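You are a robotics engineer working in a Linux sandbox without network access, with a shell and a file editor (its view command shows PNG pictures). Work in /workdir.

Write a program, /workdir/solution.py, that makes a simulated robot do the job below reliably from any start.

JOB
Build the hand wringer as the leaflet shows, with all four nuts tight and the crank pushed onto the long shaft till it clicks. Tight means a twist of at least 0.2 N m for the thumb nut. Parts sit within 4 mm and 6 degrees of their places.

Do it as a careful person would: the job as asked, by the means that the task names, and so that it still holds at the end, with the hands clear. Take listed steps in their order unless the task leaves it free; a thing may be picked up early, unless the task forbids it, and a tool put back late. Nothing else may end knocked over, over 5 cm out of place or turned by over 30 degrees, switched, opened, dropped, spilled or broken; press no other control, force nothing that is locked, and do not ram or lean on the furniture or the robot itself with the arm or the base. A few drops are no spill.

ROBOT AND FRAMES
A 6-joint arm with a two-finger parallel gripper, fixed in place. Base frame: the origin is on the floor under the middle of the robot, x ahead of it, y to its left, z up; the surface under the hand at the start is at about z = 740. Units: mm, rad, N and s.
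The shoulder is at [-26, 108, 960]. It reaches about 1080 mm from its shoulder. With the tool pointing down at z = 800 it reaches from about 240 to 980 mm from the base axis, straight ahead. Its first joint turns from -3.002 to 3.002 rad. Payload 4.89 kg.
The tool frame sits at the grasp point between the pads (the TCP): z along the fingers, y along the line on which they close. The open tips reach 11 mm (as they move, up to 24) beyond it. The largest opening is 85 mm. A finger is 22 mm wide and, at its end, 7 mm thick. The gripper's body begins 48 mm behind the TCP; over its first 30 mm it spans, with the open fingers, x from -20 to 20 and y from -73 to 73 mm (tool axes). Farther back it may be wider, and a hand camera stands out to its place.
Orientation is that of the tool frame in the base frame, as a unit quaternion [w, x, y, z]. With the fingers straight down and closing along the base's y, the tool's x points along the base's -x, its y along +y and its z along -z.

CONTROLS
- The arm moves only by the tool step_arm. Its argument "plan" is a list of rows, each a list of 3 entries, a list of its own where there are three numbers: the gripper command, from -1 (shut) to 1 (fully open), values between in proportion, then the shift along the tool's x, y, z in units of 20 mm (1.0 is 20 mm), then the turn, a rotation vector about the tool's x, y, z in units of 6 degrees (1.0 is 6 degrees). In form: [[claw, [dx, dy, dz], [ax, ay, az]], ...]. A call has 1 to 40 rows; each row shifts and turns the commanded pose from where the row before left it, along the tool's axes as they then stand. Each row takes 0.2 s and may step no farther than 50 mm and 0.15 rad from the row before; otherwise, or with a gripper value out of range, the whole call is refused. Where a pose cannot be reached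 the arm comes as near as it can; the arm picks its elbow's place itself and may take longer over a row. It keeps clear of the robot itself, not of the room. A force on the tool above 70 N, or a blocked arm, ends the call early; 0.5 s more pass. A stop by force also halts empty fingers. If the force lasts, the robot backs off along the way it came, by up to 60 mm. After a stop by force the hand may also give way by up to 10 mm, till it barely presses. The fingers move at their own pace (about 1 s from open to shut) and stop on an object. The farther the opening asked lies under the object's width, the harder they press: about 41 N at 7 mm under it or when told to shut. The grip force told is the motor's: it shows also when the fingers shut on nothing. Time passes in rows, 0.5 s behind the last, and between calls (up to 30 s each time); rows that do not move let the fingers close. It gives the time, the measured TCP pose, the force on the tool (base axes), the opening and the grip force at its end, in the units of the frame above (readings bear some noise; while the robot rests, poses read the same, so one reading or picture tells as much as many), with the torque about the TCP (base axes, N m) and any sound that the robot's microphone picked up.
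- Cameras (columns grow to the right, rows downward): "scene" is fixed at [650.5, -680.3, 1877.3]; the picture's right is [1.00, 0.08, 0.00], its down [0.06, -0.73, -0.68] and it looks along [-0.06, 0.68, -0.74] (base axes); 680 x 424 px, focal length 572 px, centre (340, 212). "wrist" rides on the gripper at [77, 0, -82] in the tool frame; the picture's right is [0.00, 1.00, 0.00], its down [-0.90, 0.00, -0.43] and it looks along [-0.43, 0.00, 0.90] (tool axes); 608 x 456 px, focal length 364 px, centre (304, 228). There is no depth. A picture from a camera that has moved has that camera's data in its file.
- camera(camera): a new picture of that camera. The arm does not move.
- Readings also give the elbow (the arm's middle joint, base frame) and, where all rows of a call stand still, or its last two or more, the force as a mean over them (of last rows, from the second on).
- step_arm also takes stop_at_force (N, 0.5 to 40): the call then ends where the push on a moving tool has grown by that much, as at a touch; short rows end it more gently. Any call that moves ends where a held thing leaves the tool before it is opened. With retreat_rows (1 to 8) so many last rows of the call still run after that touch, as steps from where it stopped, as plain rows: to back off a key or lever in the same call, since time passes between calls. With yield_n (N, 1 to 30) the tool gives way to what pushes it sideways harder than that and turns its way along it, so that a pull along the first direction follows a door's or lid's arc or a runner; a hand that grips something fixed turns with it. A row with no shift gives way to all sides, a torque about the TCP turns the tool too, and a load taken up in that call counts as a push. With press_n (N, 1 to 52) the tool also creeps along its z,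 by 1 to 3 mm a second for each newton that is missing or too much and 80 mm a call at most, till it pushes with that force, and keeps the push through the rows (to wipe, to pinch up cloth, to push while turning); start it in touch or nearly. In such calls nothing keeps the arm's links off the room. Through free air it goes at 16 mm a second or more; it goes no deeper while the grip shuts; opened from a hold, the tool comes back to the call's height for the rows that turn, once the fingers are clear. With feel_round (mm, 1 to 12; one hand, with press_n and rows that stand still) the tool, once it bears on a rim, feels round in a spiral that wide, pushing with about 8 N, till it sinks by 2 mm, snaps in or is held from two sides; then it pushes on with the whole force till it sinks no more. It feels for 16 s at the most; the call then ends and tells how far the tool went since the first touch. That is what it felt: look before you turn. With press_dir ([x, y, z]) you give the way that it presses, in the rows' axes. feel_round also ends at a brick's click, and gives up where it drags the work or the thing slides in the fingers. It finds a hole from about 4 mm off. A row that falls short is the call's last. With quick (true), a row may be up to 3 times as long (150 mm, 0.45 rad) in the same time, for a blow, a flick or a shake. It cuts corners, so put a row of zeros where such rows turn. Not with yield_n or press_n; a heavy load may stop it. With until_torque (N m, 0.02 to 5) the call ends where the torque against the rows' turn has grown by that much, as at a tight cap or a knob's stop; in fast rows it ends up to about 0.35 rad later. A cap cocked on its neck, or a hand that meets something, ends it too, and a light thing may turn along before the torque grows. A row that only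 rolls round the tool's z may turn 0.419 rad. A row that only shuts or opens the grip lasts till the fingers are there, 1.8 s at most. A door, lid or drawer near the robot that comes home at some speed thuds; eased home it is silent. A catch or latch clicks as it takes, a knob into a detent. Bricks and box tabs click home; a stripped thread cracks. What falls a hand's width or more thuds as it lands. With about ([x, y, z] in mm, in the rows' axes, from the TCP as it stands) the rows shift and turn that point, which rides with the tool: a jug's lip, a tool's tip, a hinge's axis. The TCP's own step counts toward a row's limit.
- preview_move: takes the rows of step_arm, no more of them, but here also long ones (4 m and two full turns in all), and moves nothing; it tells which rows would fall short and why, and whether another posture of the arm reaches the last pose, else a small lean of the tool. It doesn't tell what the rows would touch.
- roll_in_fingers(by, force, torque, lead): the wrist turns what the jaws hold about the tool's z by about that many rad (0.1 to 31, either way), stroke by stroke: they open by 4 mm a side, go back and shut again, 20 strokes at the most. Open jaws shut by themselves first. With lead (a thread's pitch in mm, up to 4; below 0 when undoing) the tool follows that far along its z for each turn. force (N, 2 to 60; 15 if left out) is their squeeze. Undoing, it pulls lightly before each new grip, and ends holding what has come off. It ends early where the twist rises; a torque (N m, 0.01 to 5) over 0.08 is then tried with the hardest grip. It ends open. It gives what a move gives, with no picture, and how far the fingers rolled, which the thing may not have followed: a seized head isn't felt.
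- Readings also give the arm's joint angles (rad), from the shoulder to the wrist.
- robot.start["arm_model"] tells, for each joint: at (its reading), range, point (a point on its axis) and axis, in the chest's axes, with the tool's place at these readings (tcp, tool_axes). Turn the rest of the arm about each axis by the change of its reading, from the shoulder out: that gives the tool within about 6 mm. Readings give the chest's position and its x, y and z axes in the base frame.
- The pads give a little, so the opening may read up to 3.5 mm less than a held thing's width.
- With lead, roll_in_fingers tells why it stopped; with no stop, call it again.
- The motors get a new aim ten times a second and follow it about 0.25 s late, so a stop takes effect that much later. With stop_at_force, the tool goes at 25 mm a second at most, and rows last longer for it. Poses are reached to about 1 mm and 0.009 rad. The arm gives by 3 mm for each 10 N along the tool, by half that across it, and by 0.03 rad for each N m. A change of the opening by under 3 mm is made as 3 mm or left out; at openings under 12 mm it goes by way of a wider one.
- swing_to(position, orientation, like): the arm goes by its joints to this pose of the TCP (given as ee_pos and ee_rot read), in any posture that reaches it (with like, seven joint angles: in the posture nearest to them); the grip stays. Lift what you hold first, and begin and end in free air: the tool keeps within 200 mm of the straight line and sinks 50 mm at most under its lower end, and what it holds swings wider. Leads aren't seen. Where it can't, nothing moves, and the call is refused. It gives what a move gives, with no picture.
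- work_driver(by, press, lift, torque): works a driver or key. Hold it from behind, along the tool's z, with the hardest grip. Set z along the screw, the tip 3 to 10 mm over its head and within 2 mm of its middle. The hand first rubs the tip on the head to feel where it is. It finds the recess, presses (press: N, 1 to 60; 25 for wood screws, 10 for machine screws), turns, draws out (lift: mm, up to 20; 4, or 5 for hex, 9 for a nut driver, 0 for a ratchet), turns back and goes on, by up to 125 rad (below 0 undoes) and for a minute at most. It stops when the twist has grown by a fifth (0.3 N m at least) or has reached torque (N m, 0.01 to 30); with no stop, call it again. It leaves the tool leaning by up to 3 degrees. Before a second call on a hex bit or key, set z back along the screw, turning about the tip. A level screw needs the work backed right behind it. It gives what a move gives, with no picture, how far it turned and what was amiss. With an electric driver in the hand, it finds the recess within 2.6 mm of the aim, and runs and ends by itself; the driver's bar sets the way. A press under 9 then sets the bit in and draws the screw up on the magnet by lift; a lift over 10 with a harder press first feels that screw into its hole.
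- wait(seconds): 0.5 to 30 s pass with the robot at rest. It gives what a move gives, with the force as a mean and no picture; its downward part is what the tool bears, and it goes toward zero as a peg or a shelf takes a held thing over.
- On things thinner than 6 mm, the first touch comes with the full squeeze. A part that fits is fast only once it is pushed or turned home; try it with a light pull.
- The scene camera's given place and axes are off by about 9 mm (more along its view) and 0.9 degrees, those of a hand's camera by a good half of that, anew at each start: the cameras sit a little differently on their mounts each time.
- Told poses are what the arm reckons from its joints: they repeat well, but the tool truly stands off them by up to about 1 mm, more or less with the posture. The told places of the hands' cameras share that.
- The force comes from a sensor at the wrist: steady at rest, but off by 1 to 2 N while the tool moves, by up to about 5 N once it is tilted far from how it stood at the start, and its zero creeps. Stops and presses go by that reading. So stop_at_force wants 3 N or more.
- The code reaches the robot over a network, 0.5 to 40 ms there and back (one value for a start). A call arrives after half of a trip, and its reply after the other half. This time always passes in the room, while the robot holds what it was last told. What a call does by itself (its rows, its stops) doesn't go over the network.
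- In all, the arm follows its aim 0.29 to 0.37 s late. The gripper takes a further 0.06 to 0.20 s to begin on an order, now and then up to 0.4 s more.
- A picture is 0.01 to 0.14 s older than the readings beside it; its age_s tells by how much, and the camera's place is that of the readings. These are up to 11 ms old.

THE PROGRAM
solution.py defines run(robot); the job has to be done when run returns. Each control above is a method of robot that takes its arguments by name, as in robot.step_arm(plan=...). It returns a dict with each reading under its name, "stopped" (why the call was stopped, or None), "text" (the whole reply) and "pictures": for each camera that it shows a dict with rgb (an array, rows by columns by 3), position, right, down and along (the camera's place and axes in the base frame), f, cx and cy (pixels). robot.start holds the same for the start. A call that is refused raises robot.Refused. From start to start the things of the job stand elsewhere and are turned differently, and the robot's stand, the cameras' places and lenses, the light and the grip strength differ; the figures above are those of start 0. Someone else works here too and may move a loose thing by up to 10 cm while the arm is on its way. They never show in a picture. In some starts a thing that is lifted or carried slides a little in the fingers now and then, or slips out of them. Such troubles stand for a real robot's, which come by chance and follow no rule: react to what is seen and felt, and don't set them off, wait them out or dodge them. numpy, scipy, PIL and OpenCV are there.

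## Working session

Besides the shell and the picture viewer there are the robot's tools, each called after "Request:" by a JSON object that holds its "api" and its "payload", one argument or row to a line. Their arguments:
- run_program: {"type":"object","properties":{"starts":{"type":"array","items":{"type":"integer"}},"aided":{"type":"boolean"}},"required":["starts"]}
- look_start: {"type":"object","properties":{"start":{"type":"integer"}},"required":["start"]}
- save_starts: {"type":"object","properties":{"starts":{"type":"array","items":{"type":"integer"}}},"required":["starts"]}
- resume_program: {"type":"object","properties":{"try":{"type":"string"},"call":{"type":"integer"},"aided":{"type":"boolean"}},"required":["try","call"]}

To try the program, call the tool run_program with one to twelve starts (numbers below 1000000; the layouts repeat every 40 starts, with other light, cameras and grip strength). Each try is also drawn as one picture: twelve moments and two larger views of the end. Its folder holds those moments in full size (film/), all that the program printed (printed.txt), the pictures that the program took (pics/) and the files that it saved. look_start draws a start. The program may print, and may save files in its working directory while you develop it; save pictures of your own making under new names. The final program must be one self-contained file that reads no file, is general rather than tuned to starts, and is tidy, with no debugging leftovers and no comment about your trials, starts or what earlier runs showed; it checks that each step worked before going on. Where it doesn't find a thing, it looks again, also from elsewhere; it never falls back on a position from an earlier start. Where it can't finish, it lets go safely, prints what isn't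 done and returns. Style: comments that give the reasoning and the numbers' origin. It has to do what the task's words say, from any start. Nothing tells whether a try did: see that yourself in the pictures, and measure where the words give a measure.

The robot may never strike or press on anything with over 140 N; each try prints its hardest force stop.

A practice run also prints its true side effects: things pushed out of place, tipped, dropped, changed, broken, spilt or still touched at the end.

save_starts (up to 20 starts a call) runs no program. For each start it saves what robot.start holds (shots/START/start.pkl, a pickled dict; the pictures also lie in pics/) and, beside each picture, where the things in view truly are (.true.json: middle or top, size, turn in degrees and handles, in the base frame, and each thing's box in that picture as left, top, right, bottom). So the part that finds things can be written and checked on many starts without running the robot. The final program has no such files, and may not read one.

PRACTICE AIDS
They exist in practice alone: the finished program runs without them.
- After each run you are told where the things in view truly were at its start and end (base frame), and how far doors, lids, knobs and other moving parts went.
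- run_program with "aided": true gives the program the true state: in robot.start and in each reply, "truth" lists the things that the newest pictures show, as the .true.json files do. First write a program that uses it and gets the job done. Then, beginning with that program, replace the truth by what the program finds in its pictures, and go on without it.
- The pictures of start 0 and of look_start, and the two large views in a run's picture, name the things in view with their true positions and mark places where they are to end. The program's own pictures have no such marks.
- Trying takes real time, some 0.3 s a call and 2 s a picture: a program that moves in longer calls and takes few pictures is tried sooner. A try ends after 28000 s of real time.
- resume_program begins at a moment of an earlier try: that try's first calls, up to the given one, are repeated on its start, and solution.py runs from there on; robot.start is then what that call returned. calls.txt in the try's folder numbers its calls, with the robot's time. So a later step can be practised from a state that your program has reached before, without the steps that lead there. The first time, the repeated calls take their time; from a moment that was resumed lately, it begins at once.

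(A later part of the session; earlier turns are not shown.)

```bash
cd /workdir && cat src/80_choose.py src/85_handle.py dev/run_dev.py dev/full.py build.sh
```

```text
# --------------------------------------------------------------------------------------------
# Choosing a hold
# --------------------------------------------------------------------------------------------

STAND_OFF = 75.0  # from this far back the camera sees a whole block past the fingers
STUD_ROOM = 78.0  # the studs pass beside the fingers up to here behind the TCP


class Planner(Bench):
    def __init__(self, robot):
        super().__init__(robot)
        self.places = leaflet_order()
        self.failed = []  # the tool's poses in grips that did not work

    def can_take(self, room, T, hold):
        """Whether the hand gets to this grip on a part at T, and away with the part."""
        grip = T @ hold.T
        if self.arm.kinematics.joints(grip) is None or any(
                np.all(np.less(gap(grip, failed), (3, 0.1))) for failed in self.failed):
            return False
        opened, shut = room.using(hold.opening), room.using(hold.width)
        return (all(opened.clearance(back(grip, d)) > 1.5 + d / 12 for d in (0, 15, 35, STAND_OFF))
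                and all(shut.clearance(up(grip, d)) > 1.5 for d in (0, 15, 35)))

    def axis_of(self, place):
        return self.frame.T[:3, :3] @ place.axis

    def lowest(self, place, tool):
        """How far above its seat a part is let go."""
        if place.kind in BLOCKS:  # lower down, the studs would meet the hand
            return max(self.table + STUD_TOP - STUD_ROOM - tool[2, 3], 0.0)
        return THREAD + 4.5 if place.kind == "nut" else 0.0  # a nut finds its thread best by itself

    def way_out(self, place, tool):
        """Where the hand goes from a part that it has put in."""
        return back(tool, 40) if place.kind == "crank" else up(tool, place.above + 5)

    def can_put(self, room, place, tool, leeway=0.0):
        """Whether the hand gets in to this pose, in which the part is seated, and out again."""
        # The blocks' guide is the studs themselves; the hand passes them by a millimetre or two.
        need = (-2 if place.kind in BLOCKS else 2.5) - leeway
        return (all(room.clearance(up(tool, h, self.axis_of(place)), leeway / 40) > need
                    for h in np.linspace(self.lowest(place, tool), place.above, 5))
                and room.clearance(self.way_out(place, tool), leeway / 40) > 5 - leeway)

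    def goal_for(self, room, place, hold):
        """The pose of the place that the hand best reaches with this hold, or None."""
        if not place.suits(hold):
            return None
        room = room.using(hold.width + 8)
        goals = [goal for goal in place.poses(self.frame.T) if self.can_put(room, place, goal @ hold.T)]

        def cost(goal):  # the wrist little turned; the crank's arm hanging as low as may be
            return 0.1 * abs(self.arm.kinematics.joints(goal @ hold.T, 0.2)[5]) - goal[2, 2]

        return min(goals, key=cost, default=None)

    def options(self, things):
        """(thing, its pose, hold) for all holds in reach: upright ones first, and those that
        turn the wrist least."""
        kinematics, options = self.arm.kinematics, []
        for thing in things:
            for turned, hold in [] if thing.tumbled else HOLDS[thing.kind]:
                q = kinematics.joints(thing.T @ turned @ hold.T)
                if q is not None:
                    options.append((hold.cost + 0.03 * abs(q[5]), (thing, thing.T @ turned, hold)))
        return [option for _, option in sorted(options, key=lambda option: option[0])]

    def plan(self, place):
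        """(thing, its pose, hold, goal) to bring a part straight to a place, or None."""
        room = lru_cache(maxsize=None)(self.room)
        goal = lru_cache(maxsize=None)(lambda thing, hold: self.goal_for(room(thing), place, hold))
        for thing, T, hold in self.options(self.loose(place.kind)):
            if (place.suits(hold) and self.can_take(room(thing), T, hold)
                    and goal(thing, hold) is not None):
                return thing, T, hold, goal(thing, hold)
        return None

    def stack_before(self, place):
        """The parts that are still to go in ahead of a place, as they will sit."""
        return [Thing(other.kind, self.frame.T @ other.T)
                for other in self.places[:self.places.index(place)] if other.thing is None]

    def stranded(self):
        """Yields (thing, place) for the parts that the growing stack would put out of reach."""
        fixed = [thing for thing in self.things if not thing.loose]
        for kind, place in {place.kind: place for place in self.places}.items():
            room = Room(self.arm.kinematics, fixed + self.stack_before(place), self.table)
            for thing in self.loose(kind):
                if not any(self.can_take(room, T, hold) for _, T, hold in self.options([thing])):
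                    yield thing, place

    def plan_move(self, thing, place):
        """(thing, its pose, hold, spot) to move a part to where its place's hold gets at it, or None."""
        room = self.room(thing)
        later = Room(self.arm.kinematics, self.others(thing) + self.stack_before(place), self.table)
        fits = lru_cache(maxsize=None)(lambda hold: self.goal_for(later, place, hold) is not None)
        wanted = sorted(((turned, hold) for turned, hold in HOLDS[thing.kind]
                         if hold.cost < 0.6 and fits(hold)), key=lambda pair: pair[1].cost)
        handy = lru_cache(maxsize=None)(lambda i: any(
            self.can_take(later, spots[i] @ turned, hold) for turned, hold in wanted[:24]))
        spots = list(self.free_spots(later, thing.model, thing.T)) if wanted else []
        takeable = (option for option in self.options([thing]) if self.can_take(room, *option[1:]))
        for _, T, hold in itertools.islice(takeable, 12):
            for i, spot in enumerate(spots):
                if self.can_take(room, spot, hold) and handy(i):
                    return thing, T, hold, spot
        return None

    def plan_righting(self, thing):
        """(thing, its pose, hold, spot) to turn a tumbled part a quarter towards upright, or else
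        to bring it as it lies to where there is room for that; or None."""
        room, tilt = self.room(thing), np.arccos(np.clip(thing.T[2, 2], -1, 1))
        better = np.pi / 2 if tilt > rad(135) else 0
        righting = list(turning_holds(thing.kind, tilt, better))
        for after in (better, tilt):
            spots = list(self.free_spots(room, thing.model, thing.T @ turn(X * (after - tilt))))
            for hold in turning_holds(thing.kind, tilt, after):
                for spot in spots if self.can_take(room, thing.T, hold) else []:
                    if self.can_take(room, spot, hold) and any(
                            self.can_take(room, spot, other) for other in righting):
                        return thing, thing.T, hold, spot
        return None

    def free_spots(self, room, model, T):
        """Yields poses on the table for a model that lies as in T: first those that are roomy,
        well in reach and near."""
        def spare(points, limit):
            return np.minimum(*(tree.query(points, distance_upper_bound=limit)[0]
                                for tree in (room.tree, self.off_table))).clip(0, limit)

        spots = carry(self.frame.T, grid(np.arange(-550, 551, 25), np.arange(-250, 251, 25), [0]))
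        out = np.linalg.norm((spots - self.arm.kinematics.base)[:, :2], axis=1)
        cost = (np.maximum(abs(out - 650) - 150, 0) / 2 + np.linalg.norm(spots - T[:3, 3], axis=1) / 15
                - spare(spots + Z * 10, model.size + 60))
        resting = shift((*-carry(T, model.middle)[:2], -carry(T, model.corners)[:, 2].min())) @ T
        for i in np.argsort(cost)[:160:2]:
            for yaw in np.arange(0, 2 * np.pi, rad(30)):
                spot = flat(*spots[i], yaw) @ resting
                if spare(carry(spot, model.skin[0][::5]), 21).min() > 20:
                    yield spot
# --------------------------------------------------------------------------------------------
# Taking parts and putting them down
# --------------------------------------------------------------------------------------------

# How far a part may sit from where it was gripped (tool axes): as a rule by the arm's millimetre.
# If it slides, it goes along the pads and turns between them, but hardly any other way.
AS_GRIPPED, SLID = (1, 0.5, 1, 0.01, 0.015, 0.01), (4, 0.5, 4, 0.01, 0.1, 0.01)


class Handler(Planner):
    def fetch(self, place):
        """Takes a part for this place; returns the pose it is to get there. A part that lies too
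        far off or too cramped for the hold that its place needs is first moved to a free spot,
        and so is one that the growing stack would put out of reach."""
        for _ in range(14):
            if self.lost_at is not None or not self.loose(place.kind):
                self.find_again()
            if not self.loose(place.kind):
                raise Trouble(f"the {place.kind} is not found")
            if any(self.move(thing, its_place) for thing, its_place in self.stranded()):
                continue
            plan = self.plan(place)
            if plan is not None:
                if self.take(*plan[:3]):
                    return plan[3]
            elif not any(self.move(thing, place) for thing in self.loose(place.kind)):
                raise Trouble(f"no hold on the {place.kind} is in reach")
        raise Trouble(f"the {place.kind} could not be taken")

    def move(self, thing, place):
        """Brings a part to a better spot on the table. Returns False if there is no way to."""
        plan = self.plan_righting(thing) if thing.tumbled else self.plan_move(thing, place)
        if plan is not None and self.take(*plan[:3]):
            self.set_down(plan[3])
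        return plan is not None

    def take(self, thing, T, hold):
        """Grips and lifts a thing. Returns False, with nothing moved, if the plan is outdated."""
        arm, turned = self.arm, inv(thing.T) @ T
        arm.opening = hold.opening
        self.go(back(T @ hold.T, STAND_OFF))
        self.review([self.picture()])
        moved, T = gap(T, thing.T @ turned)[0] > 1, thing.T @ turned
        if thing not in self.things or (moved and not self.can_take(self.room(thing), T, hold)):
            return False
        self.lay, thing.T, grip = thing.T, T, T @ hold.T
        arm.line(back(grip, 30))
        if not (arm.line(grip, step=4, stop_at_force=8) and self.shut_on(thing, hold)):
            arm.line(back(grip, STAND_OFF))
            self.failed.append(grip)
            self.strike_off(thing)
            raise Trouble(f"the fingers did not get hold of the {thing.kind}")
        if not arm.line(up(grip, 35), step=7):
            raise Trouble(f"the {thing.kind} did not come up ({arm.stopped})")
        return True

    def shut_on(self, thing, hold):
        """Shuts the fingers, and opens them again unless they stop at the thing's width."""
        arm = self.arm
        arm.set_opening(max(hold.width - 9, 0))  # the full squeeze
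        arm.rest()
        # Rubber gives by 4 mm; on nothing, the fingers go on to the opening asked.
        if not max(hold.width - 6, 0.8) < arm.width < hold.width + 2.5:
            arm.set_opening(hold.opening)
            return False
        self.held, self.hold = thing, hold
        self.in_hand, arm.grasp = inv(arm.T) @ thing.T, arm.width
        return True

    def measure(self, view):
        """Finds how the held part sits in the fingers."""
        held = self.held
        pads = view.tool @ shift(Z * (tip_reach(self.hold.width) - PINCH))

        def fitted(swing, reach, freedom):
            T = pads @ turn(Y * swing) @ inv(pads) @ held.T
            return fit(held.model, T, [view], (), reach, freedom, inv(T) @ pads)

        # One view tells little along its line of sight, so a slide has to fit clearly better.
        T, score = fitted(0, 1.5, AS_GRIPPED)
        score += 0.04
        for swing in rad([0, 6, -6, 13, -13, 20, -20, 28, -28]):
            if swing == 0 or score < 0.64:
                T, score = best_of([(T, score), fitted(swing, 3.0, SLID)])
        if score < 0.42:
            raise Trouble(f"the {held.kind} is not seen in the fingers")
        held.T, self.in_hand = T, inv(view.tool) @ T

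    def let_go(self, spare=10):
        self.arm.set_opening(min(self.hold.width + spare, FULL_OPENING))
        self.arm.rest(2)
        self.held, self.in_hand = None, None

    def set_down(self, spot):
        """Puts the held part on the table."""
        arm, thing = self.arm, self.held
        self.go(up(spot @ inv(self.in_hand), 35))
        with contextlib.suppress(Trouble):  # the table is felt in any case
            self.measure(self.picture())
        tool = spot @ inv(self.in_hand)
        if arm.line(up(tool, 8), step=6, stop_at_force=6):
            arm.line(up(tool, -3), step=1, stop_at_force=4)
        thing.T = spot
        self.let_go(self.hold.opening - self.hold.width)
        arm.line(back(arm.aim, 45))

    def put_aside(self):
        """Puts the held part on any free spot, lying as it did before it was taken."""
        room = self.room()
        hand = room.using(self.hold.opening)
        for spot in self.free_spots(room, self.held.model, self.lay):
            tool = spot @ inv(self.in_hand)
            if hand.clearance(tool) > 1.5 and hand.clearance(back(tool, 45)) > 5 and self.way_to(up(tool, 35)):
                return self.set_down(spot)
        raise Trouble(f"there is no free spot for the {self.held.kind}")

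    def free_hand(self):
        """After trouble: puts a part that is still held on the table, or strikes off a fallen one."""
        if self.held and self.arm.grasp:
            with contextlib.suppress(Slip):
                self.put_aside()
        if self.held:
            self.held.T = self.arm.T @ self.in_hand
            self.strike_off(self.held)
            self.held, self.in_hand = None, None
            self.arm.line(up(self.arm.aim, 40), step=8, stop_at_force=10)
import pickle,time,os
LOG=open('log.txt','w')
def log(*a,**k):
    print(*a,file=LOG,flush=True,**k)
np.set_printoptions(precision=2,suppress=True,linewidth=170)
class Spy:
    def __init__(s,r): s.r=r; s.start=r.start; s.Refused=r.Refused; s.n=0; s.pics=0; SPY.append(s)
    def __getattr__(s,name):
        f=getattr(s.r,name)
        def g(**k):
            o=f(**k); s.n+=1
            if name=='camera': s.pics+=1; log(f'#{s.n} camera {s.pics}'); return o
            kk={a:b for a,b in k.items() if a!='plan'}
            extra=[l for l in o['text'].split('\n') if not l.startswith(('clock','ee_','contact_force','torque:','grip_width','finger_force','joint','elbow','chest','mean force'))]
            extra=' | '.join(extra).replace('the force on the tool changed by as much as was asked; the commanded pose now lies on the row\'s line, as far along as the tool got','F')
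            log(f'#{s.n} t{o["clock"]:.0f}',name[:4],len(k.get('plan',[])),kk or '',np.round(o['ee_pos'],1),'F',np.round(o.get('mean force') or o['contact_force'],1),'M',np.round(o['torque'],2),'w',o['grip_width'],o['finger_force'],extra,end=' ' if name=='step_arm' else '\n')
            return o
        return g
_print=print
def print(*a,**k):
    if 'file' in k: return _print(*a,**k)
    log(*a)
    if not str(a[0]).startswith(' '): _print(f'[{SPY[0].n if SPY else 0}]',*a)
SPY=[]
def overlay(view,things,sc=1.5):
    im=cv2.resize(view.rgb,None,fx=sc,fy=sc,interpolation=cv2.INTER_CUBIC)
    for model,T,others in things:
        c=Contour(model,T,view,others,0.3)
        if len(c.place):
            for p,q in zip(c.pixels,c.pull(T,0.25)[1]):
                cv2.circle(im,tuple(np.round(((p+0.5)*sc-0.5)*16).astype(int)),12,(0,255,255) if q>0.4 else (255,0,255),-1,cv2.LINE_AA,4)
    return im
_fit=fit; _picture=Bench.picture; SHOT={}; FITS={}
def fit(model,T,views,others=(),*a,**k):
    T2,sc=_fit(model,T,views,others,*a,**k)
    if len(views)==1 and id(views[0]) in SHOT:
        n=SHOT[id(views[0])]; name=[kk for kk,m in MODELS.items() if m is model]
        FITS.setdefault(n,[]).append((model,T2,[copy.copy(o) for o in others]))
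        log('      fit',n,name,round(sc,2),'d',np.round(views[0].tool[:3,:3].T@(T2[:3,3]-T[:3,3]),2),np.round(np.degrees(views[0].tool[:3,:3].T@rotvec(T2@inv(T))),2))
        cv2.imwrite(f'fit{n:03d}.jpg',overlay(views[0],FITS[n])[...,::-1])
    return T2,sc
KEEP=[]
def picture(self):
    v=_picture(self); SHOT[id(v)]=self.robot.pics; KEEP.append(v)
    pickle.dump(dict(rgb=v.rgb,told=v.told,tool=v.tool,opening=v.opening,focal=v.focal,centre=v.centre,error=v.mount.error),open(f'v{self.robot.pics:03d}.pkl','wb'))
    return v
Bench.picture=picture
def save_state(b,name):
    places=b.places
    th=[(t.kind,t.T,t.loose) for t in b.things]
    pickle.dump(dict(n=b.robot.n,things=th,error=b.mount.error,table=b.table,off=b.off_table.data,lens=b.lens,K=b.arm.kinematics.__dict__,aim=b.arm.aim,opening=b.arm.opening,
       turned=[p.turned for p in places],places=[b.things.index(p.thing) if p.thing in b.things else None for p in places]),open(name,'wb'))
    log('STATE',name,'after call',b.robot.n)
def load_state(robot,path):
    d=pickle.load(open(path,'rb')); b=Builder.__new__(Builder); b.robot=robot
    a=Arm.__new__(Arm); a.robot=robot; a.kinematics=Kinematics.__new__(Kinematics); a.kinematics.__dict__.update(d['K']); a.read(robot.start); a.aim=d["aim"]; a.doubt=np.diag(Arm.NOISE**2)/6; a.opening=d['opening']; a.grasp=None; a.heard=''; b.arm=a
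    b.mount=Mount(); b.mount.error=d['error']; b.table=d['table']; b.off_table=cKDTree(d['off']); b.lens=d['lens']; b.floor=None; b.held=b.in_hand=b.lost_at=None; b.failed=[]
    b.things=[]
    for k,T,l in d['things']:
        t=Thing(k,T); t.loose=l; b.things.append(t)
    b.frame=[t for t in b.things if t.kind=='frame'][0]; places=leaflet_order()
    for p,i in zip(places,d['places']): p.thing=None if i is None else b.things[i]; p.done=i is not None
    for p,t in zip(places,d.get('turned',[])): p.turned=t
    b.places=places; robot.n=d['n']; return b
_read=Arm.read; _follow=Arm.follow
def follow(self,poses,**k):
    r=_follow(self,poses,**k); log('err',np.round(self.T[:3,3]-self.aim[:3,3],1),np.round(np.degrees(rotvec(self.T@inv(self.aim))),1)); return r
Arm.follow=follow

_fill=Builder.fill; _tighten=Builder.tighten
def fill(self,place):
    i=self.places.index(place)
    if not os.path.exists(f'state{i}.pkl'): save_state(self,f'state{i}.pkl')
    log('=====',place.name); return _fill(self,place)
def tighten(self,nuts):
    save_state(self,'state_tighten.pkl'); return _tighten(self,nuts)
Builder.fill=fill; Builder.tighten=tighten
_take=Builder.take
def take(self,thing,T,hold):
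    log('  TAKE',thing.kind,np.round((inv(self.frame.T)@T)[:3,3]),'lean',round(np.degrees(hold.lean)),'across',hold.across,'cost',round(hold.cost,2))
    r=_take(self,thing,T,hold)
    if not r: print('take failed',thing.kind)
    return r
Builder.take=take
_set_down=Builder.set_down
def set_down(self,spot):
    print('set down',self.held.kind,np.round((inv(self.frame.T)@spot)[:2,3])); return _set_down(self,spot)
Builder.set_down=set_down

_seated=Builder.is_seated; _best=best_of; LAST=[None]
def best_of(f):
    LAST[0]=_best(f); return LAST[0]
def is_seated(self,place,thing,goal):
    seat=up(goal,THREAD*(place.kind=='nut')); n=self.robot.pics
    try: r=_seated(self,place,thing,goal)
    finally:
        T,s=LAST[0]; log('   check',place.name,np.round(twist(seat,T)[:3],1),np.round(np.degrees(twist(seat,T)[3:]),1),round(s,2),'views',self.robot.pics-n)
    if not r: print('not seated',place.name,np.round(twist(seat,T)[:3],1),round(np.degrees(gap(seat,T)[1]),1),round(s,2))
    return r
Builder.is_seated=is_seated
_screw=Builder.screw
def screw(self,place,angle,firmly):
    r=_screw(self,place,angle,firmly); log('   screw',place.name,r and round(np.degrees(r)),round(place.turned/2/np.pi,2)); return r
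Builder.screw=screw
_fc=Builder.find_crank
def find_crank(self,place):
    try: return _fc(self,place)
    finally:
        T,s=LAST[0]; seat=self.frame.T@place.T; print('crank',np.round((inv(seat)@T)[:3,3],1),round(np.degrees(rotvec(inv(seat)@T)[0]),1),round(s,2))
Builder.find_crank=find_crank
_measure=Builder.measure
def measure(self,view):
    T0=self.held.T; _measure(self,view); T=self.held.T
    log('   MEASURE',self.held.kind,np.round(view.tool[:3,:3].T@(T[:3,3]-T0[:3,3]),1),np.round(np.degrees(view.tool[:3,:3].T@rotvec(T@inv(T0))),1),round(LAST[0][1],2))
Builder.measure=measure
_wiggle=Slide.wiggle
def wiggle(self,radius):
    log('   WIGGLE',self.part.kind,radius,round(self.height,1)); _wiggle(self,radius)
Slide.wiggle=wiggle
_fa=Bench.find_again
def find_again(self):
    m=self.missing(); old=list(self.things); n=self.robot.pics; _fa(self)
    new=[(t.kind,np.round((inv(self.frame.T)@t.T)[:3,3]).tolist(),round(np.degrees(np.arccos(min(t.T[2,2],1))))) for t in self.things if t not in old]
    print('looked for',m,'pics',n+1,self.robot.pics,'found',new,'missing',self.missing())
Bench.find_again=find_again
_run=run
def run(robot):
    import traceback
    t=time.process_time()
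    try: _run(Spy(robot))
    except Exception: _print(traceback.format_exc()[-900:])
    _print('calls',SPY[0].n,'pics',SPY[0].pics,'cpu',round(time.process_time()-t))
#!/bin/bash
cd /workdir; python - "$@" <<'PY'
import glob,sys
parts=[open(f).read().strip('\n') for f in sorted(glob.glob('src/*.py'))+sys.argv[1:]]
open('solution.py','w').write('\n\n\n'.join(parts)+'\n')
PY
python -m py_compile solution.py && wc -l solution.py
```

```bash
cd /workdir && for d in runs/023_*; do echo "== $d $(ls $d | wc -l) $(wc -l < $d/log.txt) $(stat -c %y $d/log.txt | cut -c12-19)"; tail -n 1 $d/log.txt | cut -c1-200; done; ls runs/023_start45
```

```text
== runs/023_start45 24 71 00:54:37
      fit 13 ['lower block'] 0.72 d [-0.02 -0.05 -0.  ] [ 0.    0.   -0.12]
== runs/023_start53 22 59 00:54:49
#46 camera 13
== runs/023_start56 132 656 01:40:26
STATE state_tighten.pkl after call 462
== runs/023_start57 158 1863 03:04:28
The wringer is built.
== runs/023_start58 56 205 01:15:47
      fit 28 ['top bar'] 0.83 d [ 0.63 -0.24 -0.06] [-0.01 -0.   -0.15]
== runs/023_start61 112 319 01:21:05
#250 camera 85
== runs/023_start62 140 662 01:47:05
  TAKE nut [541. -76.   0.] lean -12 across [0. 1. 0.] cost 0.21
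== runs/023_start66 25 74 01:04:34
      fit 16 ['pan'] 0.72 d [ 0.54 -0.06  0.45] [0.22 0.15 0.12]
== runs/023_start69 62 216 01:13:37
===== right middle block
== runs/023_start70 160 3455 04:59:33
The wringer is built.
== runs/023_start76 50 229 01:15:46
      fit 27 ['lower block'] 0.79 d [-0.6   0.77  0.55] [ 0.1  -0.4   0.23]
== runs/023_start77 173 724 01:50:46
Not done: the back right nut is not in its place; the front left nut is not in its place; the crank is not in its place; the nuts are not tight.
fit009.jpg
fit010.jpg
fit011.jpg
fit012.jpg
fit013.jpg
log.txt
pics
printed.txt
solution.py
state0.pkl
state1.pkl
v001.pkl
v002.pkl
v003.pkl
v004.pkl
v005.pkl
v006.pkl
v007.pkl
v008.pkl
v009.pkl
v010.pkl
v011.pkl
v012.pkl
v013.pkl
```

```bash
cd /workdir && n=$(grep -n "STATE state_tighten" runs/023_start70/log.txt | head -1 | cut -d: -f1); sed -n "$n,\$p" runs/023_start70/log.txt | grep -E "until_torque|screw " | head -70 | sed -e "s/{'until_torque': 0.38}//" | cut -c1-190
```

```text
#567 t1784 step 38  [665.2 623.5 956.1] F [ 2.4 -0.1  0.6] M [0.02 0.   0.02] w 23.9 30.0  err [ 0.5 -0.3 -0.1] [ 0.2 -0.  -0.2]
   screw back left nut None 5.4
#573 t1808 step 38  [798.9 417.4 955.2] F [3.4 1.  0.7] M [ 0.01 -0.08  0.01] w 23.9 29.9  err [ 1.  -0.1 -1. ] [-0.2 -0.2 -0.1]
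   screw front right nut None 5.4
#579 t1824 step 20  [832.6 454.1 956.6] F [0.5 1.4 3.7] M [-0.02 -0.04  0.01] w 23.9 30.0  err [-0.1 -0.2  0.5] [-0.1 -0.2 -0.1]
#583 t1835 step 20  [832.6 454.2 955.8] F [-0.3  0.8  0.6] M [-0.03 -0.06  0.01] w 26.0 29.8  err [-0.1 -0.1 -0. ] [-0.2 -0.1  0.1]
   screw back right nut None 5.4
#589 t1859 step 38  [628.5 586.9 956.1] F [-0.8  0.1  0.4] M [-0.06 -0.11  0.02] w 23.9 29.9  err [ 0.5 -0.1 -0.1] [-0.1 -0.1 -0.1]
   screw front left nut None 5.4
#595 t1883 step 38  [664.4 623.5 955.7] F [-0.4  0.1  0.4] M [-0.04 -0.05  0.02] w 23.9 29.9  err [-0.2 -0.2  0. ] [-0.2 -0.   0. ]
   screw back left nut None 5.8
#601 t1906 step 38  [798.2 417.2 955.7] F [-0.3 -0.1  0.2] M [-0.03 -0.07  0.04] w 23.9 29.7  err [ 0.3 -0.2 -0. ] [-0.1 -0.1 -0. ]
   screw front right nut None 5.8
#607 t1922 step 14  [832.6 454.1 955.9] F [-0.5  0.6  0. ] M [-0.01 -0.09  0.01] w 26.0 29.6  err [-0.1 -0.3  0.3] [-0.1 -0.1 -0. ]
#611 t1931 step 14  [832.3 454.2 955.3] F [-0.7  0.5  0. ] M [-0.01 -0.06  0.01] w 25.6 29.7  err [-0.3 -0.2 -0.1] [ 0.  0. -0.]
#615 t1940 step 14  [832.5 454.1 955.4] F [-0.9  0.8  0.2] M [-0.05 -0.08  0.01] w 25.6 30.0  err [-0.2 -0.3  0.1] [-0.1  0.  -0.1]
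   screw back right nut None 5.79
#621 t1964 step 38  [628.6 587.  955.6] F [ 2.5 -0.3  0.3] M [ 0.05 -0.08  0.04] w 23.9 30.1  err [ 0.6  0.  -0.1] [ 0.1 -0.3 -0.2]
   screw front left nut None 5.8
#627 t1990 step 38  [665.  623.8 954.8] F [-1.9  0.7  0.4] M [ 0.03 -0.17 -0.12] w 23.9 29.9 stopped in row 34: the torque grew by the amount asked; the commanded pose is now the measured on
   screw back left nut 126 6.15
#633 t2014 step 38  [798.2 417.9 954.8] F [-0.6 -0.3 -0.1] M [ 0.07 -0.12 -0.27] w 23.9 29.7 stopped in row 29: the torque grew by the amount asked; the commanded pose is now the measured on
   screw front right nut 103 6.08
#639 t2029 step 14  [832.4 454.4 955.4] F [-1.4  0.1 -0.1] M [-0.01 -0.13  0.02] w 25.6 30.1  err [-0.2 -0.1  0.3] [ 0.   0.  -0.1]
#643 t2038 step 14  [832.3 454.3 954.8] F [-1.1  0.5  0. ] M [ 0.08 -0.11  0.01] w 25.2 29.6  err [-0.3 -0.2 -0.1] [-0.2 -0.2 -0. ]
#647 t2047 step 14  [832.6 454.2 954.5] F [-1.   0.2  0.3] M [ 0.07 -0.11  0.03] w 24.8 29.4  err [-0.1 -0.3 -0.2] [ 0.  -0.2  0.1]
   screw back right nut None 6.19
#654 t2072 step 38  [628.3 587.  954.4] F [-1.3 -0.5  0.3] M [ 0.03 -0.12 -0.21] w 23.9 29.8 stopped in row 29: the torque grew by the amount asked; the commanded pose is now the measured on
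   screw front left nut 106 6.09
#660 t2094 step 38  [664.9 623.5 954.3] F [-0.5 -0.3 -0.1] M [ 0.05 -0.16  0.15] w 23.9 29.7  err [ 0.2 -0.2 -0.3] [ 0.1 -0.2  0.1]
   screw back left nut None 6.54
#666 t2118 step 38  [798.5 417.7 954.8] F [-0.4 -0.2  0. ] M [-0.16 -0.15  0.46] w 24.4 29.5  err [ 0.5  0.2 -0. ] [-0.1 -0.1  0.7]
   screw front right nut 142 6.48
#672 t2132 step 14  [832.6 454.3 954.6] F [-1.6 -0.8  0.1] M [ 0.08 -0.14  0.02] w 24.8 29.5  err [-0.1 -0.3 -0. ] [ 0.1  0.  -0. ]
#676 t2142 step 14  [833.1 454.5 954.2] F [-1.9 -0.2  0. ] M [-0.01 -0.14 -0.01] w 23.9 29.9  err [ 0.4 -0.1 -0.2] [-0.1  0.  -0. ]
#680 t2152 step 14  [832.4 454.6 954.5] F [ 0.   0.5 -0.3] M [-0.02 -0.01  0.1 ] w 23.9 29.9  err [-0.3  0.   0.1] [-0.1 -0.1 -0. ]
   screw back right nut None 6.59
#687 t2178 step 38  [628.2 586.8 954.2] F [-1.7 -0.5  0.3] M [-0.03 -0.3  -0.01] w 25.2 30.2  err [ 0.2 -0.2 -0.6] [ 0.2 -0.  -0.1]
   screw front left nut None 6.49
#693 t2193 step 38  [664.8 623.7 954.5] F [-0.7 -0.3  0. ] M [ 0.06 -0.12 -0.18] w 23.9 29.6 stopped in row 4: the torque grew by the amount asked; the commanded pose is now the measured one
   screw back left nut 3 6.55
#699 t2207 step 38  [798.  417.3 954.6] F [-1.6 -0.8  0.2] M [ 0.01 -0.14 -0.35] w 23.9 29.4 stopped in row 6: the torque grew by the amount asked; the commanded pose is now the measured one
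   screw front right nut 10 6.51
#705 t2228 step 14  [832.6 454.5 954.5] F [-1.8 -0.4  1. ] M [ 0.04 -0.1   0.17] w 26.0 30.0  err [-0.1 -0.2  0.1] [-0.1  0.   0.3]
#709 t2237 step 14  [832.9 454.4 954.8] F [-1.4 -0.7  0.6] M [ 0.11 -0.15  0.21] w 26.0 29.7  err [ 0.2 -0.3  0.4] [ 0.1 -0.1  0.3]
#713 t2246 step 14  [832.8 453.7 954.6] F [-0.9 -0.5  0.4] M [-0.01 -0.09 -0.17] w 23.9 30.1 stopped in row 10: the torque grew by the amount asked; the commanded pose is now the measured on
   screw back right nut 123 6.93
#719 t2270 step 38  [628.3 587.  954. ] F [-1.4 -1.3  0.8] M [-0.02 -0.16  0.03] w 24.4 30.0  err [ 0.3  0.  -0.4] [-0.1 -0.  -0.1]
   screw front left nut None 6.88
#725 t2287 step 38  [664.6 623.6 954.3] F [-0.5 -0.4  0.2] M [ 0.05 -0.1  -0.18] w 24.4 29.6 stopped in row 6: the torque grew by the amount asked; the commanded pose is now the measured one
   screw back left nut 10 6.58
#731 t2307 step 38  [798.5 417.5 954.3] F [ 3.2 -0.7 -0.2] M [-0.01 -0.19  0.21] w 26.0 30.0  err [ 0.6  0.  -0.1] [-0.2 -0.2  0.4]
   screw front right nut None 6.9
#737 t2319 step 20  [833.7 452.5 954.9] F [-0.9  0.7  0.1] M [-0.12 -0.15 -0.33] w 23.9 29.3 stopped in row 6: the torque grew by the amount asked; the commanded pose is now the measured one
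   screw back right nut 11 6.96
#743 t2335 step 38  [627.7 587.  954.5] F [-1.1 -0.7  0.2] M [ 0.02 -0.14 -0.2 ] w 23.9 29.4 stopped in row 4: the torque grew by the amount asked; the commanded pose is now the measured one
   screw front left nut 4 6.89
#749 t2356 step 38  [665.4 623.7 953.9] F [-0.5 -0.3  0. ] M [-0.02 -0.08  0.16] w 23.9 30.2  err [ 0.6 -0.1 -0.4] [ 0.2 -0.2  0.4]
   screw back left nut None 6.98
#755 t2380 step 38  [798.2 417.2 953.7] F [-0.8  0.   0.1] M [-0.06 -0.14  0.19] w 26.0 30.0  err [ 0.3 -0.2 -0.6] [ 0.  -0.1  0.2]
   screw front right nut None 7.3
#761 t2392 step 20  [833.4 452.3 954.5] F [-0.6  0.1  0. ] M [-0.07 -0.07 -0.4 ] w 23.9 29.6 stopped in row 6: the torque grew by the amount asked; the commanded pose is now the measured one
   screw back right nut 13 7.0
#767 t2408 step 38  [628.3 586.7 954. ] F [-0.9 -0.1  0.2] M [ 0.   -0.11 -0.17] w 23.9 29.1 stopped in row 6: the torque grew by the amount asked; the commanded pose is now the measured one
   screw front left nut 10 6.92
#773 t2429 step 38  [664.8 623.5 953.8] F [-0.9 -0.2  0.2] M [-0.01 -0.13  0.45] w 24.8 29.7  err [ 0.1 -0.2 -0.5] [-0.1  0.1  0.9]
   screw back left nut 142 7.37
#779 t2452 step 38  [798.3 417.4 954.3] F [-1.5 -0.4  0. ] M [-0.05 -0.1   0.05] w 25.6 29.4  err [ 0.4 -0.1 -0.1] [-0.1 -0.1  0.1]
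   screw front right nut None 7.7
#785 t2468 step 20  [833.2 454.4 953.7] F [-1.8 -0.9  1.2] M [ 0.   -0.03  0.32] w 24.8 29.8  err [ 0.5 -0.3 -0.6] [ 0.  -0.1  0.4]
```

```bash
free -m; cat /sys/fs/cgroup/memory.max /sys/fs/cgroup/memory.events /sys/fs/cgroup/memory.peak 2>/dev/null; nproc; df -h /workdir | tail -1; cd /workdir; cat runs/023_start45/printed.txt; cat runs/023_start56/printed.txt; cat runs/023_start62/printed.txt; cat runs/023_start61/printed.txt; cat runs/023_start69/printed.txt; cat runs/023_start58/printed.txt;  cat runs/023_start76/printed.txt
```

```text
               total        used        free      shared  buff/cache   available
Mem:            3984         306        3745          13         113        3678
Swap:              0           0           0
2
/dev/vda        252G  3.4G   78G   5% /
[25] set down upper block [ 425. -200.]
[18] take failed pan
[25] set down pan [-550. -150.]
[139] set down middle block [-550. -125.]
[141] Trying again, since the part has left the fingers.
[148] looked for ['middle block'] pics 29 31 found [('middle block', [-431.0, -224.0, 10.0], 90)] missing []
[155] set down middle block [-525. -175.]
[291] Trying again, since the fingers did not get hold of the top bar.
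[297] looked for ['top bar'] pics 54 56 found [('top bar', [-270.0, 29.0, 0.0], 0)] missing []
[85] set down lower block [ 225. -100.]
[182] looked for ['middle block'] pics 35 51 found [] missing ['middle block']
[182] Trying again, since the middle block is not found.
[216] looked for ['middle block'] pics 52 68 found [] missing ['middle block']
[216] Trying again, since the middle block is not found.
[21] Trying again, since the fingers did not get hold of the upper block.
[27] looked for ['upper block'] pics 10 12 found [('upper block', [71.0, 117.0, 0.0], 0)] missing []
[32] Trying again, since the fingers did not get hold of the upper block.
[39] looked for ['upper block'] pics 14 16 found [('upper block', [71.0, 117.0, 0.0], 0)] missing []
[46] set down upper block [ -25. -200.]
[39] not seated drip pan [ 1.1 -2.1  5.9] 3.6 0.8
[23] set down pan [ 500. -150.]
[72] Trying again, since the drip pan does not go on.
[72] set down pan [ 500. -150.]
[87] Trying again, since the part has left the fingers.
[94] looked for ['pan'] pics 17 19 found [('pan', [477.0, -176.0, 0.0], 0)] missing []
```

```bash
cd /workdir && cat src/40_vision.py src/45_finding.py
```

```text
# --------------------------------------------------------------------------------------------
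# Pictures
# --------------------------------------------------------------------------------------------

def sample(image, pixels, outside=0.0):
    """Bilinear values of an image at pixels given as (..., column and row)."""
    pixels = np.asarray(pixels, np.float32)
    count = pixels[..., 0].size
    width = 1024  # cv2.remap wants a map of moderate sides
    padded = np.zeros(((count // width + 1) * width, 2), np.float32)
    padded[:count] = pixels.reshape(-1, 2)
    values = cv2.remap(image, padded.reshape(-1, width, 2), None, cv2.INTER_LINEAR,
                       borderValue=(outside,) * 3)
    return values.reshape(-1, *image.shape[2:])[:count].reshape(pixels.shape[:-1] + image.shape[2:])


def blur(image, sigma):
    return cv2.GaussianBlur(np.asarray(image, np.float32), (0, 0), sigma)


# Each paint's range of redness, yellowness and lightness (see View.colours). The limits lie midway
# between the clusters that the parts form in pictures, in light and in shade.
PAINTS = {
    "green": lambda red, yellow, light: (red < -0.15) & (yellow > -0.08),
    "red": lambda red, yellow, light: red > 0.68,
    "brass": lambda red, yellow, light: (red < 0.68) & (yellow > 0.45 + 0.6 * red),
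    "tan": lambda red, yellow, light: ((red > -0.06) & (yellow > 0.13) & (yellow < 0.45 + 0.6 * red)
                                       & (red < 0.5 * yellow + 0.03) & (light > -0.7)),
    "brown": lambda red, yellow, light: ((red > 0.13) & (red < 0.68) & (red > 0.5 * yellow + 0.03)
                                         & (light < 0)),
    "white": lambda red, yellow, light: (abs(red) < 0.15) & (yellow < 0.13) & (light > 0.1),
    "cream": lambda red, yellow, light: ((abs(red - 0.03) < 0.08) & (abs(yellow - 0.19) < 0.16)
                                         & (light > 0.17 - 1.5 * yellow)),
    "grey": lambda red, yellow, light: (red > -0.15) & (yellow < -0.045 - 0.15 * light) & (light < -0.2),
    "table": lambda red, yellow, light: (abs(red) < 0.07) & (abs(yellow) < 0.1) & (light > -0.4),
}
HOLED = {"tan": "lower block", "white": "middle block", "brown": "upper block", "red": "buffer",
         "green": "top bar", "brass": "nut"}


class Mount:
    """How the hand camera truly sits, relative to its told pose."""

    def __init__(self):
        self.error = np.eye(4)


class View:
    """A picture with its camera; for the hand camera also the tool's pose and opening."""

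    def __init__(self, picture, mount=None, tool=None, opening=None):
        self.rgb = np.asarray(picture["rgb"], np.uint8)
        self.size = self.rgb.shape[1::-1]
        self.focal = picture["f"]
        self.centre = np.array([picture["cx"], picture["cy"]]) - 0.5  # counted in pixel centres
        u, _, vt = np.linalg.svd(np.c_[picture["right"], picture["down"], picture["along"]])
        self.told = pose(u @ vt, picture["position"])
        self.mount, self.tool, self.opening = mount or Mount(), tool, opening
        self.masks = {}

    @property
    def camera(self):
        return self.told @ self.mount.error

    @property
    def eye(self):
        return self.camera[:3, 3]

    def project(self, points):
        """Pixels and depths of points."""
        local = carry(inv(self.camera), points)
        depth = np.maximum(local[..., 2], 1.0)
        return local[..., :2] / depth[..., None] * self.focal + self.centre, depth

    def on_level(self, pixels, z):
        """Where the rays through these pixels meet the height z."""
        offsets = (np.asarray(pixels, float) - self.centre) / self.focal
        rays = np.concatenate([offsets, np.ones_like(offsets[..., :1])], -1) @ self.camera[:3, :3].T
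        return self.eye + rays * ((z - self.eye[2]) / np.minimum(rays[..., 2], -1e-3))[..., None]

    def outline(self, model, T):
        """The pixels that a model at T covers."""
        covered = np.zeros(self.size[::-1], np.uint8)
        for solid in model.solids:
            pixels, depth = self.project(carry(T, solid.points))
            if np.sum(depth > 8) >= 3:
                corners = np.clip(pixels[depth > 8], -2e4, 2e4) * 16
                cv2.fillConvexPoly(covered, cv2.convexHull(corners.astype(np.int32)), 1, shift=4)
        return covered > 0

    @cached_property
    def free(self):
        """1 where the picture shows something other than the fingers."""
        free = np.ones(self.size[::-1], np.float32)
        if self.tool is not None:
            free[self.outline(finger_model(self.opening), self.tool)] = 0
        free[:2], free[-2:], free[:, :2], free[:, -2:] = 0, 0, 0, 0
        return free

    def sees(self, points, others=()):
        """Which points are in the picture and not behind the fingers or one of the other things."""
        pixels, depth = self.project(points)
        seen = (sample(self.free, pixels) > 0.99) & (depth > 20)
        for thing in others:
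            back = inv(thing.T)
            seen[seen] = ~thing.model.hides(carry(back, points[seen]), carry(back, self.eye))
        return seen

    @cached_property
    def tones(self):
        """The picture on a scale where edges in dark and in bright parts count about alike."""
        return np.log(blur(self.rgb, 0.7) + 40)

    @cached_property
    def colours(self):
        """Redness, yellowness and lightness as log ratios, each counted from the grey table's."""
        r, g, b = np.moveaxis(np.log(blur(self.rgb, 0.8) + 8), -1, 0)
        colours = np.dstack([r - g, g - b, np.maximum(r, g)])
        some = colours[::4, ::4].reshape(-1, 3)
        pale = some[(abs(some[:, 0] - 0.04) < 0.13) & (abs(some[:, 1] - 0.07) < 0.2)]
        if len(pale) < 200:
            pale = some
        return colours - np.median(pale[pale[:, 2] >= np.percentile(pale[:, 2], 50)], axis=0)

    def mask(self, paint):
        """1 where the picture has this paint's colour. "line" stands for any fine, sharp detail."""
        if paint not in self.masks:
            if paint == "line":
                shade = self.tones.mean(2)
                detail = blur(abs(shade - blur(shade, 1.5)), 1.2)
                self.masks[paint] = np.clip((detail - 1.5 * np.median(detail)) / 0.015, 0, 1)
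            else:
                self.masks[paint] = np.float32(PAINTS[paint](*np.moveaxis(self.colours, -1, 0)))
        return self.masks[paint]

    @cached_property
    def holes(self):
        """Dark ellipses: rows of column, row, long radius and short radius."""
        value = blur(self.rgb.max(2), 0.7)
        found = []
        for level in (16, 22, 30, 40, 55, 75, 100, 130):
            count, labels, stats, centres = cv2.connectedComponentsWithStats(np.uint8(value < level))
            for i in range(1, count):
                x, y, w, h, area = stats[i]
                if not 10 <= area <= 2000 or min(x, y, self.size[0] - x - w, self.size[1] - y - h) < 3:
                    continue
                if any(np.hypot(*(centres[i] - hole[:2])) < hole[2] for hole in found):
                    continue
                spread = np.cov(np.nonzero(labels[y:y + h, x:x + w] == i)[::-1]) + np.eye(2) / 12
                squares, axes = np.linalg.eigh(spread)
                filled = area / (4 * np.pi * np.sqrt(squares.prod()))
                if squares[0] > 0.2 * squares[1] and filled > 0.93:
                    hole = trace_ellipse(value, centres[i], 2 * axes * np.sqrt(squares))
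                    found += [] if hole is None else [hole]
        return np.array(found).reshape(-1, 4)

    @cached_property
    def marks(self):
        """(kind, pixel) of each hole, named after the paint around it."""
        found = []
        for column, row, long, short in self.holes:
            around = ring((column, row, 0), Z, 0.8 * (long + short), 16)[:, :2]
            shares = {kind: sample(self.mask(paint) * self.free, around).mean()
                      for paint, kind in HOLED.items()}
            kind = max(shares, key=shares.get)
            if shares[kind] > 0.45:
                found.append((kind, np.array([column, row])))
        return found


def trace_ellipse(value, centre, axes):
    """Follows the rim of a dark spot to a fraction of a pixel; None if it is no clean ellipse."""
    spokes = ring((0, 0, 0), Z, 1, 32)[:, :2] @ axes.T
    radii = np.linalg.norm(spokes, axis=1)[:, None]
    steps = np.arange(-2, 0.8 * radii.max() + 3, 0.25)
    profiles = sample(value, centre + unit(spokes)[:, None] * (radii + steps)[..., None])
    steps = steps[2:-2]
    rise = (profiles[:, 4:] - profiles[:, :-4]) * (steps < 0.6 * radii + 2)
    if np.percentile(rise.max(1), 15) < 4:
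        return None
    near_peak = abs(steps - steps[rise.argmax(1)][:, None]) <= 1.5
    weights = np.clip(rise - 0.6 * rise.max(1, keepdims=True), 0, None) * near_peak + 1e-9
    rim = centre + unit(spokes) * (radii + (weights @ steps / weights.sum(1))[:, None])
    middle, sides, angle = cv2.fitEllipse(rim.astype(np.float32))
    radii = np.maximum(np.array(sides) / 2, 0.1)
    local = (rim - middle) @ turn(Z * rad(angle))[:2, :2]
    misfit = (np.linalg.norm(local / radii, axis=1) - 1) * np.sqrt(radii.prod())
    if not np.sqrt(np.mean(misfit ** 2)) < 0.25 + 0.02 * radii.max():
        return None
    return np.r_[middle, radii.max(), radii.min()]
# --------------------------------------------------------------------------------------------
# Finding things
# --------------------------------------------------------------------------------------------

def calibrate(views, mount):
    """Sets the camera's mount so that all views see each hole in one place.

    Returns the table's height and the misfit that is left, which is infinite if too few holes
    were seen twice. The priors are the task's figures: some 6 mm and 0.6 degrees.
    """
    marks = [(n, kind, pixel) for n, view in enumerate(views) for kind, pixel in view.marks]
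    if len(marks) < 20:
        return TABLE_Z, np.inf
    number, kinds = np.array([m[0] for m in marks]), np.array([m[1] for m in marks])
    rays = np.array([np.r_[(pixel - views[n].centre) / views[n].focal, 1] for n, _, pixel in marks])
    told = np.array([view.told for view in views])[number]
    heights = np.array([HEIGHT[kind] for kind in kinds])
    spread = np.array([6, 6, 6, 0.012, 0.012, 0.012, 1.0])

    def places(p):
        cameras = told @ shift(p[:3]) @ turn(p[3:6])
        sights = np.einsum("nij,nj->ni", cameras[:, :3, :3], rays)
        ranges = (TABLE_Z + p[6] + heights - cameras[:, 2, 3]) / np.minimum(sights[:, 2], -0.1)
        return cameras[:, :2, 3] + sights[:, :2] * ranges[:, None], ranges

    p = np.zeros(7)
    for gate in (35.0, 15.0, 6.0, 3.0):
        points, ranges = places(p)
        apart = np.linalg.norm(points[:, None] - points, axis=2)
        apart[(kinds[:, None] != kinds) | (number[:, None] == number)] = np.inf
        pairs = np.array([(i, j) for i, j in zip(*np.nonzero(np.triu(apart < gate)))
                          if apart[i, j] == apart[i, number == number[j]].min()
                          == apart[j, number == number[i]].min()])
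        if len(pairs) < 25:
            return TABLE_Z, np.inf
        # Half a pixel in each view, and the arm's own error, which differs with the posture.
        noise = np.hypot(np.hypot(*ranges[pairs].T) / 700, 0.4)[:, None]

        def misfit(scaled):
            points = places(scaled * spread)[0]
            return np.r_[((points[pairs[:, 0]] - points[pairs[:, 1]]) / noise).ravel(), scaled]

        result = least_squares(misfit, p / spread, loss="soft_l1", f_scale=1.0)
        p = result.x * spread
    mount.error = shift(p[:3]) @ turn(p[3:6])
    return TABLE_Z + p[6], np.sqrt(np.mean(result.fun ** 2))


class Contour:
    """The edges of a model that one view should show, and the edges that it does show near them."""

    def __init__(self, model, T, view, others, reach):
        place, direction, first, second, weight, paint = model.edges
        eye = carry(inv(T), view.eye)
        sight = unit(eye - place)
        a, b = (first * sight).sum(1), (second * sight).sum(1)
        crease = (a > 0.1) & (b > 0.1) & ((first * second).sum(1) < 0.85)
        keep = np.where(paint == "hole", a > 0.25, (a * b < 0) | crease)
        keep &= abs((direction * sight).sum(1)) < 0.95
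        keep[keep] = view.sees(carry(T, place[keep]), others)
        keep[keep] = ~model.hides(place[keep], eye)
        self.view, self.place = view, place[keep]
        self.weight = (weight * np.where(crease & (paint != "hole"), 0.5, 1.0))[keep]
        if not keep.any():
            return
        self.pixels, depth = view.project(carry(T, self.place))
        along = unit(view.project(carry(T, self.place + 0.1 * direction[keep]))[0] - self.pixels)
        self.normal = along[:, ::-1] * (1, -1)
        self.scale = view.focal / depth  # pixels for a millimetre
        span = min(2.2 * reach * self.scale.max() + 4, 70)
        steps = np.arange(-span, span, 0.5)
        across = self.pixels[:, None] + self.normal[:, None] * steps[:, None]
        profile = sum(sample(view.tones, across + side * along[:, None]) for side in (-1, 0, 1)) / 3
        rise = np.linalg.norm(profile[:, 2:] - profile[:, :-2], axis=2)
        free = sample(view.free, across) > 0.99
        before, at, after = rise[:, :-2], rise[:, 1:-1], rise[:, 2:]
        peak = (at >= before) & (at > after) & free[:, 4:] & free[:, :-4]
        # Grain gives steps of up to 0.02; from 0.15 on, an edge is beyond doubt.
        self.strength = np.clip((at - 0.02) / 0.13, 0, 1) * peak
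        self.offset = steps[2:-2] + 0.25 * (before - after) / np.minimum(before - 2 * at + after, -1e-6)
        best = np.argsort(-self.strength / (1 + abs(steps[2:-2]) / span), axis=1)[:, :6]
        self.strength, self.offset = (np.take_along_axis(values, best, 1)
                                      for values in (self.strength, self.offset))

    def moved(self, T):
        """How far each sample has gone along its normal, in pixels, with the model at T."""
        return ((self.view.project(carry(T, self.place))[0] - self.pixels) * self.normal).sum(1)

    def pull(self, T, reach):
        """Each sample's way to the edges within about reach (mm), and how sure that is."""
        way = self.offset - self.moved(T)[:, None]
        width = np.hypot(reach * self.scale, 0.8)[:, None]
        weights = self.strength * np.exp(-0.5 * (way / width) ** 2)
        total = weights.sum(1) + 1e-9
        return (weights * way).sum(1) / total, total / (total + 0.15)

    def slopes(self, T):
        """Pixels along the normals for a small shift and turn of the model in its own axes."""
        back = inv(self.view.camera) @ T
        local = carry(back, self.place)
        gradient = np.c_[self.normal, -(self.normal * local[:, :2]).sum(1) / local[:, 2]]
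        gradient = (gradient * self.view.focal / local[:, 2:]) @ back[:3, :3]
        return np.c_[gradient, np.cross(self.place, gradient)]


# How freely a fit may shift and turn a thing (mm and rad).
ON_TABLE, ANYHOW = (10, 10, 0, 0, 0, 0.2), (10, 10, 10, 0.2, 0.2, 0.2)


def fit(model, T, views, others=(), reach=3.0, freedom=ON_TABLE, axes=np.eye(4)):
    """Pulls a model onto the edges in the views. Returns its pose and the share of edges found.

    freedom holds the spread to expect along and about the axes (a pose in the model's frame).
    """
    R, origin = axes[:3, :3], axes[:3, 3]
    basis = np.block([[R, np.cross(origin, R.T).T], [np.zeros((3, 3)), R]]) * np.array(freedom)
    state = np.zeros(6)
    for stage in (reach, reach / 3, 0.25):
        contours = [Contour(model, T, view, others, stage) for view in views]
        contours = [contour for contour in contours if len(contour.place)]
        if not contours:
            return T, 0.0
        for width in stage * np.array([1, 1, 0.8, 0.6, 0.45, 0.35]):
            matrix, vector = np.eye(6), -state
            for contour in contours:
                way, sure = contour.pull(T, width)
                slopes = contour.slopes(T) @ basis
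                # Neighbouring samples err alike, so each counts as if it were 2 pixels off.
                weighted = slopes.T * sure * contour.weight / 4
                matrix, vector = matrix + weighted @ slopes, vector + weighted @ way
            step = np.linalg.solve(matrix, vector)
            state, move = state + step, basis @ step
            T = T @ shift(move[:3]) @ turn(move[3:])
    found = sum(contour.pull(T, 0.25)[1] @ contour.weight for contour in contours)
    return T, found / (sum(contour.weight.sum() for contour in contours) + 3)


def best_of(fits):
    return max(fits, key=lambda found: found[1])


def painted(model, T, views, others=()):
    """The share of a model's visible skin that has its paint; None if hardly any of it is seen."""
    points, normals, paints = (values[::1 + len(model.skin[0]) // 1200] for values in model.skin)
    right = seen = 0
    for view in views:
        eye = carry(inv(T), view.eye)
        # The white sides turn as grey as the table, so only faces that look up count.
        keep = ((normals * unit(eye - points)).sum(1) > 0.25) & (normals @ T[2, :3] > 0.3)
        keep &= np.isin(paints, list(PAINTS))
        keep[keep] = view.sees(carry(T, points[keep]), others)
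        keep[keep] = ~model.hides(points[keep], eye)
        for paint in set(paints[keep]):
            pixels = view.project(carry(T, points[keep & (paints == paint)]))[0]
            right, seen = right + sample(view.mask(paint), pixels).sum(), seen + len(pixels)
    return right / seen if seen >= 8 else None


def probes_of(model, rest):
    """Spots (point, paint, weight) where a model in this resting pose has its paints, and spots
    9 mm around it where it has not."""
    points, normals, paints = model.skin
    points = carry(rest, points)
    up = (normals @ rest[2, :3] > 0.5) & np.isin(paints, list(PAINTS) + ["line"])
    lo, hi = points.min(0) - 12, points.max(0) + 12
    around = grid(np.arange(lo[0], hi[0], 3), np.arange(lo[1], hi[1], 3))
    around = around[abs(cKDTree(points[:, :2]).query(around)[0] - 9) < 1.5]
    distance, nearest = cKDTree(points[up, :2]).query(around)
    around, nearest = around[distance < 16], nearest[distance < 16]
    generator, probes = np.random.default_rng(0), []
    for spots, names, sign in ((points[up], paints[up], 1),
                               (np.c_[around, points[up][nearest, 2]], paints[up][nearest], -0.7)):
        chosen = generator.permutation(len(spots))[:90]
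        probes += [(spots[i], names[i], sign / len(chosen)) for i in chosen]
    return probes


def leaflet_probes():
    """The frames of the leaflet's panels, and the calm just outside the card."""
    along, up = np.arange(-195, 196, 15), np.arange(19, 272, 22)
    lines = np.vstack([grid(along, PANEL_ROWS), grid(PANEL_COLUMNS, up)])
    calm = np.vstack([grid(along, [-16]), grid((-230, 230), up)])
    return [(X * x + LEAFLET_UP * slant, "line", weight / len(spots))
            for spots, weight in ((lines, 1), (calm, -0.5)) for x, slant in spots]


def sweep(probes, views, known, area, yaws, count, cell=5.0):
    """Tries the probes at each place and yaw in an area; returns the best poses with their scores.

    The area is a pose on the table with half the length and half the width of a rectangle.
    """
    origin, spans = area[0], (np.array(area[1:]) / cell).astype(int)
    margin = int(max(np.hypot(*point[:2]) for point, _, _ in probes) / cell) + 2
    xs, ys = (np.arange(-span - margin, span + margin + 1) * cell for span in spans)
    floor = carry(origin, grid(xs, ys, [0]))
    layers, frees = {}, [view.free.copy() for view in views]
    for view, free in zip(views, frees):  # what is already explained does not count
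        for thing in known:
            free[cv2.dilate(np.uint8(view.outline(thing.model, thing.T)), np.ones((5, 5))) > 0] = 0

    def layer(paint, height):
        """How much of the paint the views show at this height, as a map."""
        key = paint, round(height / 6) * 6
        if key not in layers:
            total, seen = 0, 0.3
            for view, free in zip(views, frees):
                pixels = view.project(floor + Z * key[1])[0]
                counts = sample(free, pixels)
                total, seen = total + counts * sample(view.mask(paint), pixels), seen + counts
            layers[key] = (total / seen).reshape(len(xs), len(ys))
        return layers[key]

    length, width = 2 * spans + 1
    scores = np.zeros((len(yaws), length, width), np.float32)
    for score, yaw in zip(scores, yaws):
        rotation = turn(Z * yaw)[:2, :2]
        for point, paint, weight in probes:
            i, j = np.round(rotation @ point[:2] / cell).astype(int) + margin
            score += np.float32(weight) * layer(paint, point[2])[i:i + length, j:j + width]
    best = []
    for _ in range(count):
        k, i, j = np.unravel_index(scores.argmax(), scores.shape)
        best.append((origin @ flat(xs[i + margin], ys[j + margin], 0, yaws[k]), scores[k, i, j]))
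        near, alike = int(30 / cell), np.cos(yaws - yaws[k]) > np.cos(rad(25))
        scores[alike, max(i - near, 0):i + near + 1, max(j - near, 0):j + near + 1] = -1
    return best


def from_holes(kind, views, table):
    """Poses that would explain the holes that the views show in parts of this kind."""
    spots = []
    for view in views:
        for pixel in [pixel for name, pixel in view.marks if name == kind]:
            spot = view.on_level(pixel, table + HEIGHT[kind])
            if all(np.linalg.norm(spot - other) > 3 for other in spots):
                spots.append(spot)
    if kind in ("nut", "buffer"):
        return [flat(x, y, table, 0) for x, y, _ in spots]
    poses = []
    for a, b in itertools.combinations(spots, 2):
        if abs(np.linalg.norm(b - a) - 2 * STUD_Y) < 3:
            pair = flat(*(a + b)[:2] / 2, table, np.arctan2(*(b - a)[1::-1]))
            poses += [pair] if kind in BLOCKS else [pair @ flat(0, s * STUD_X, 0, np.pi / 2)
                                                    for s in (-1, 1)]
    return poses
```

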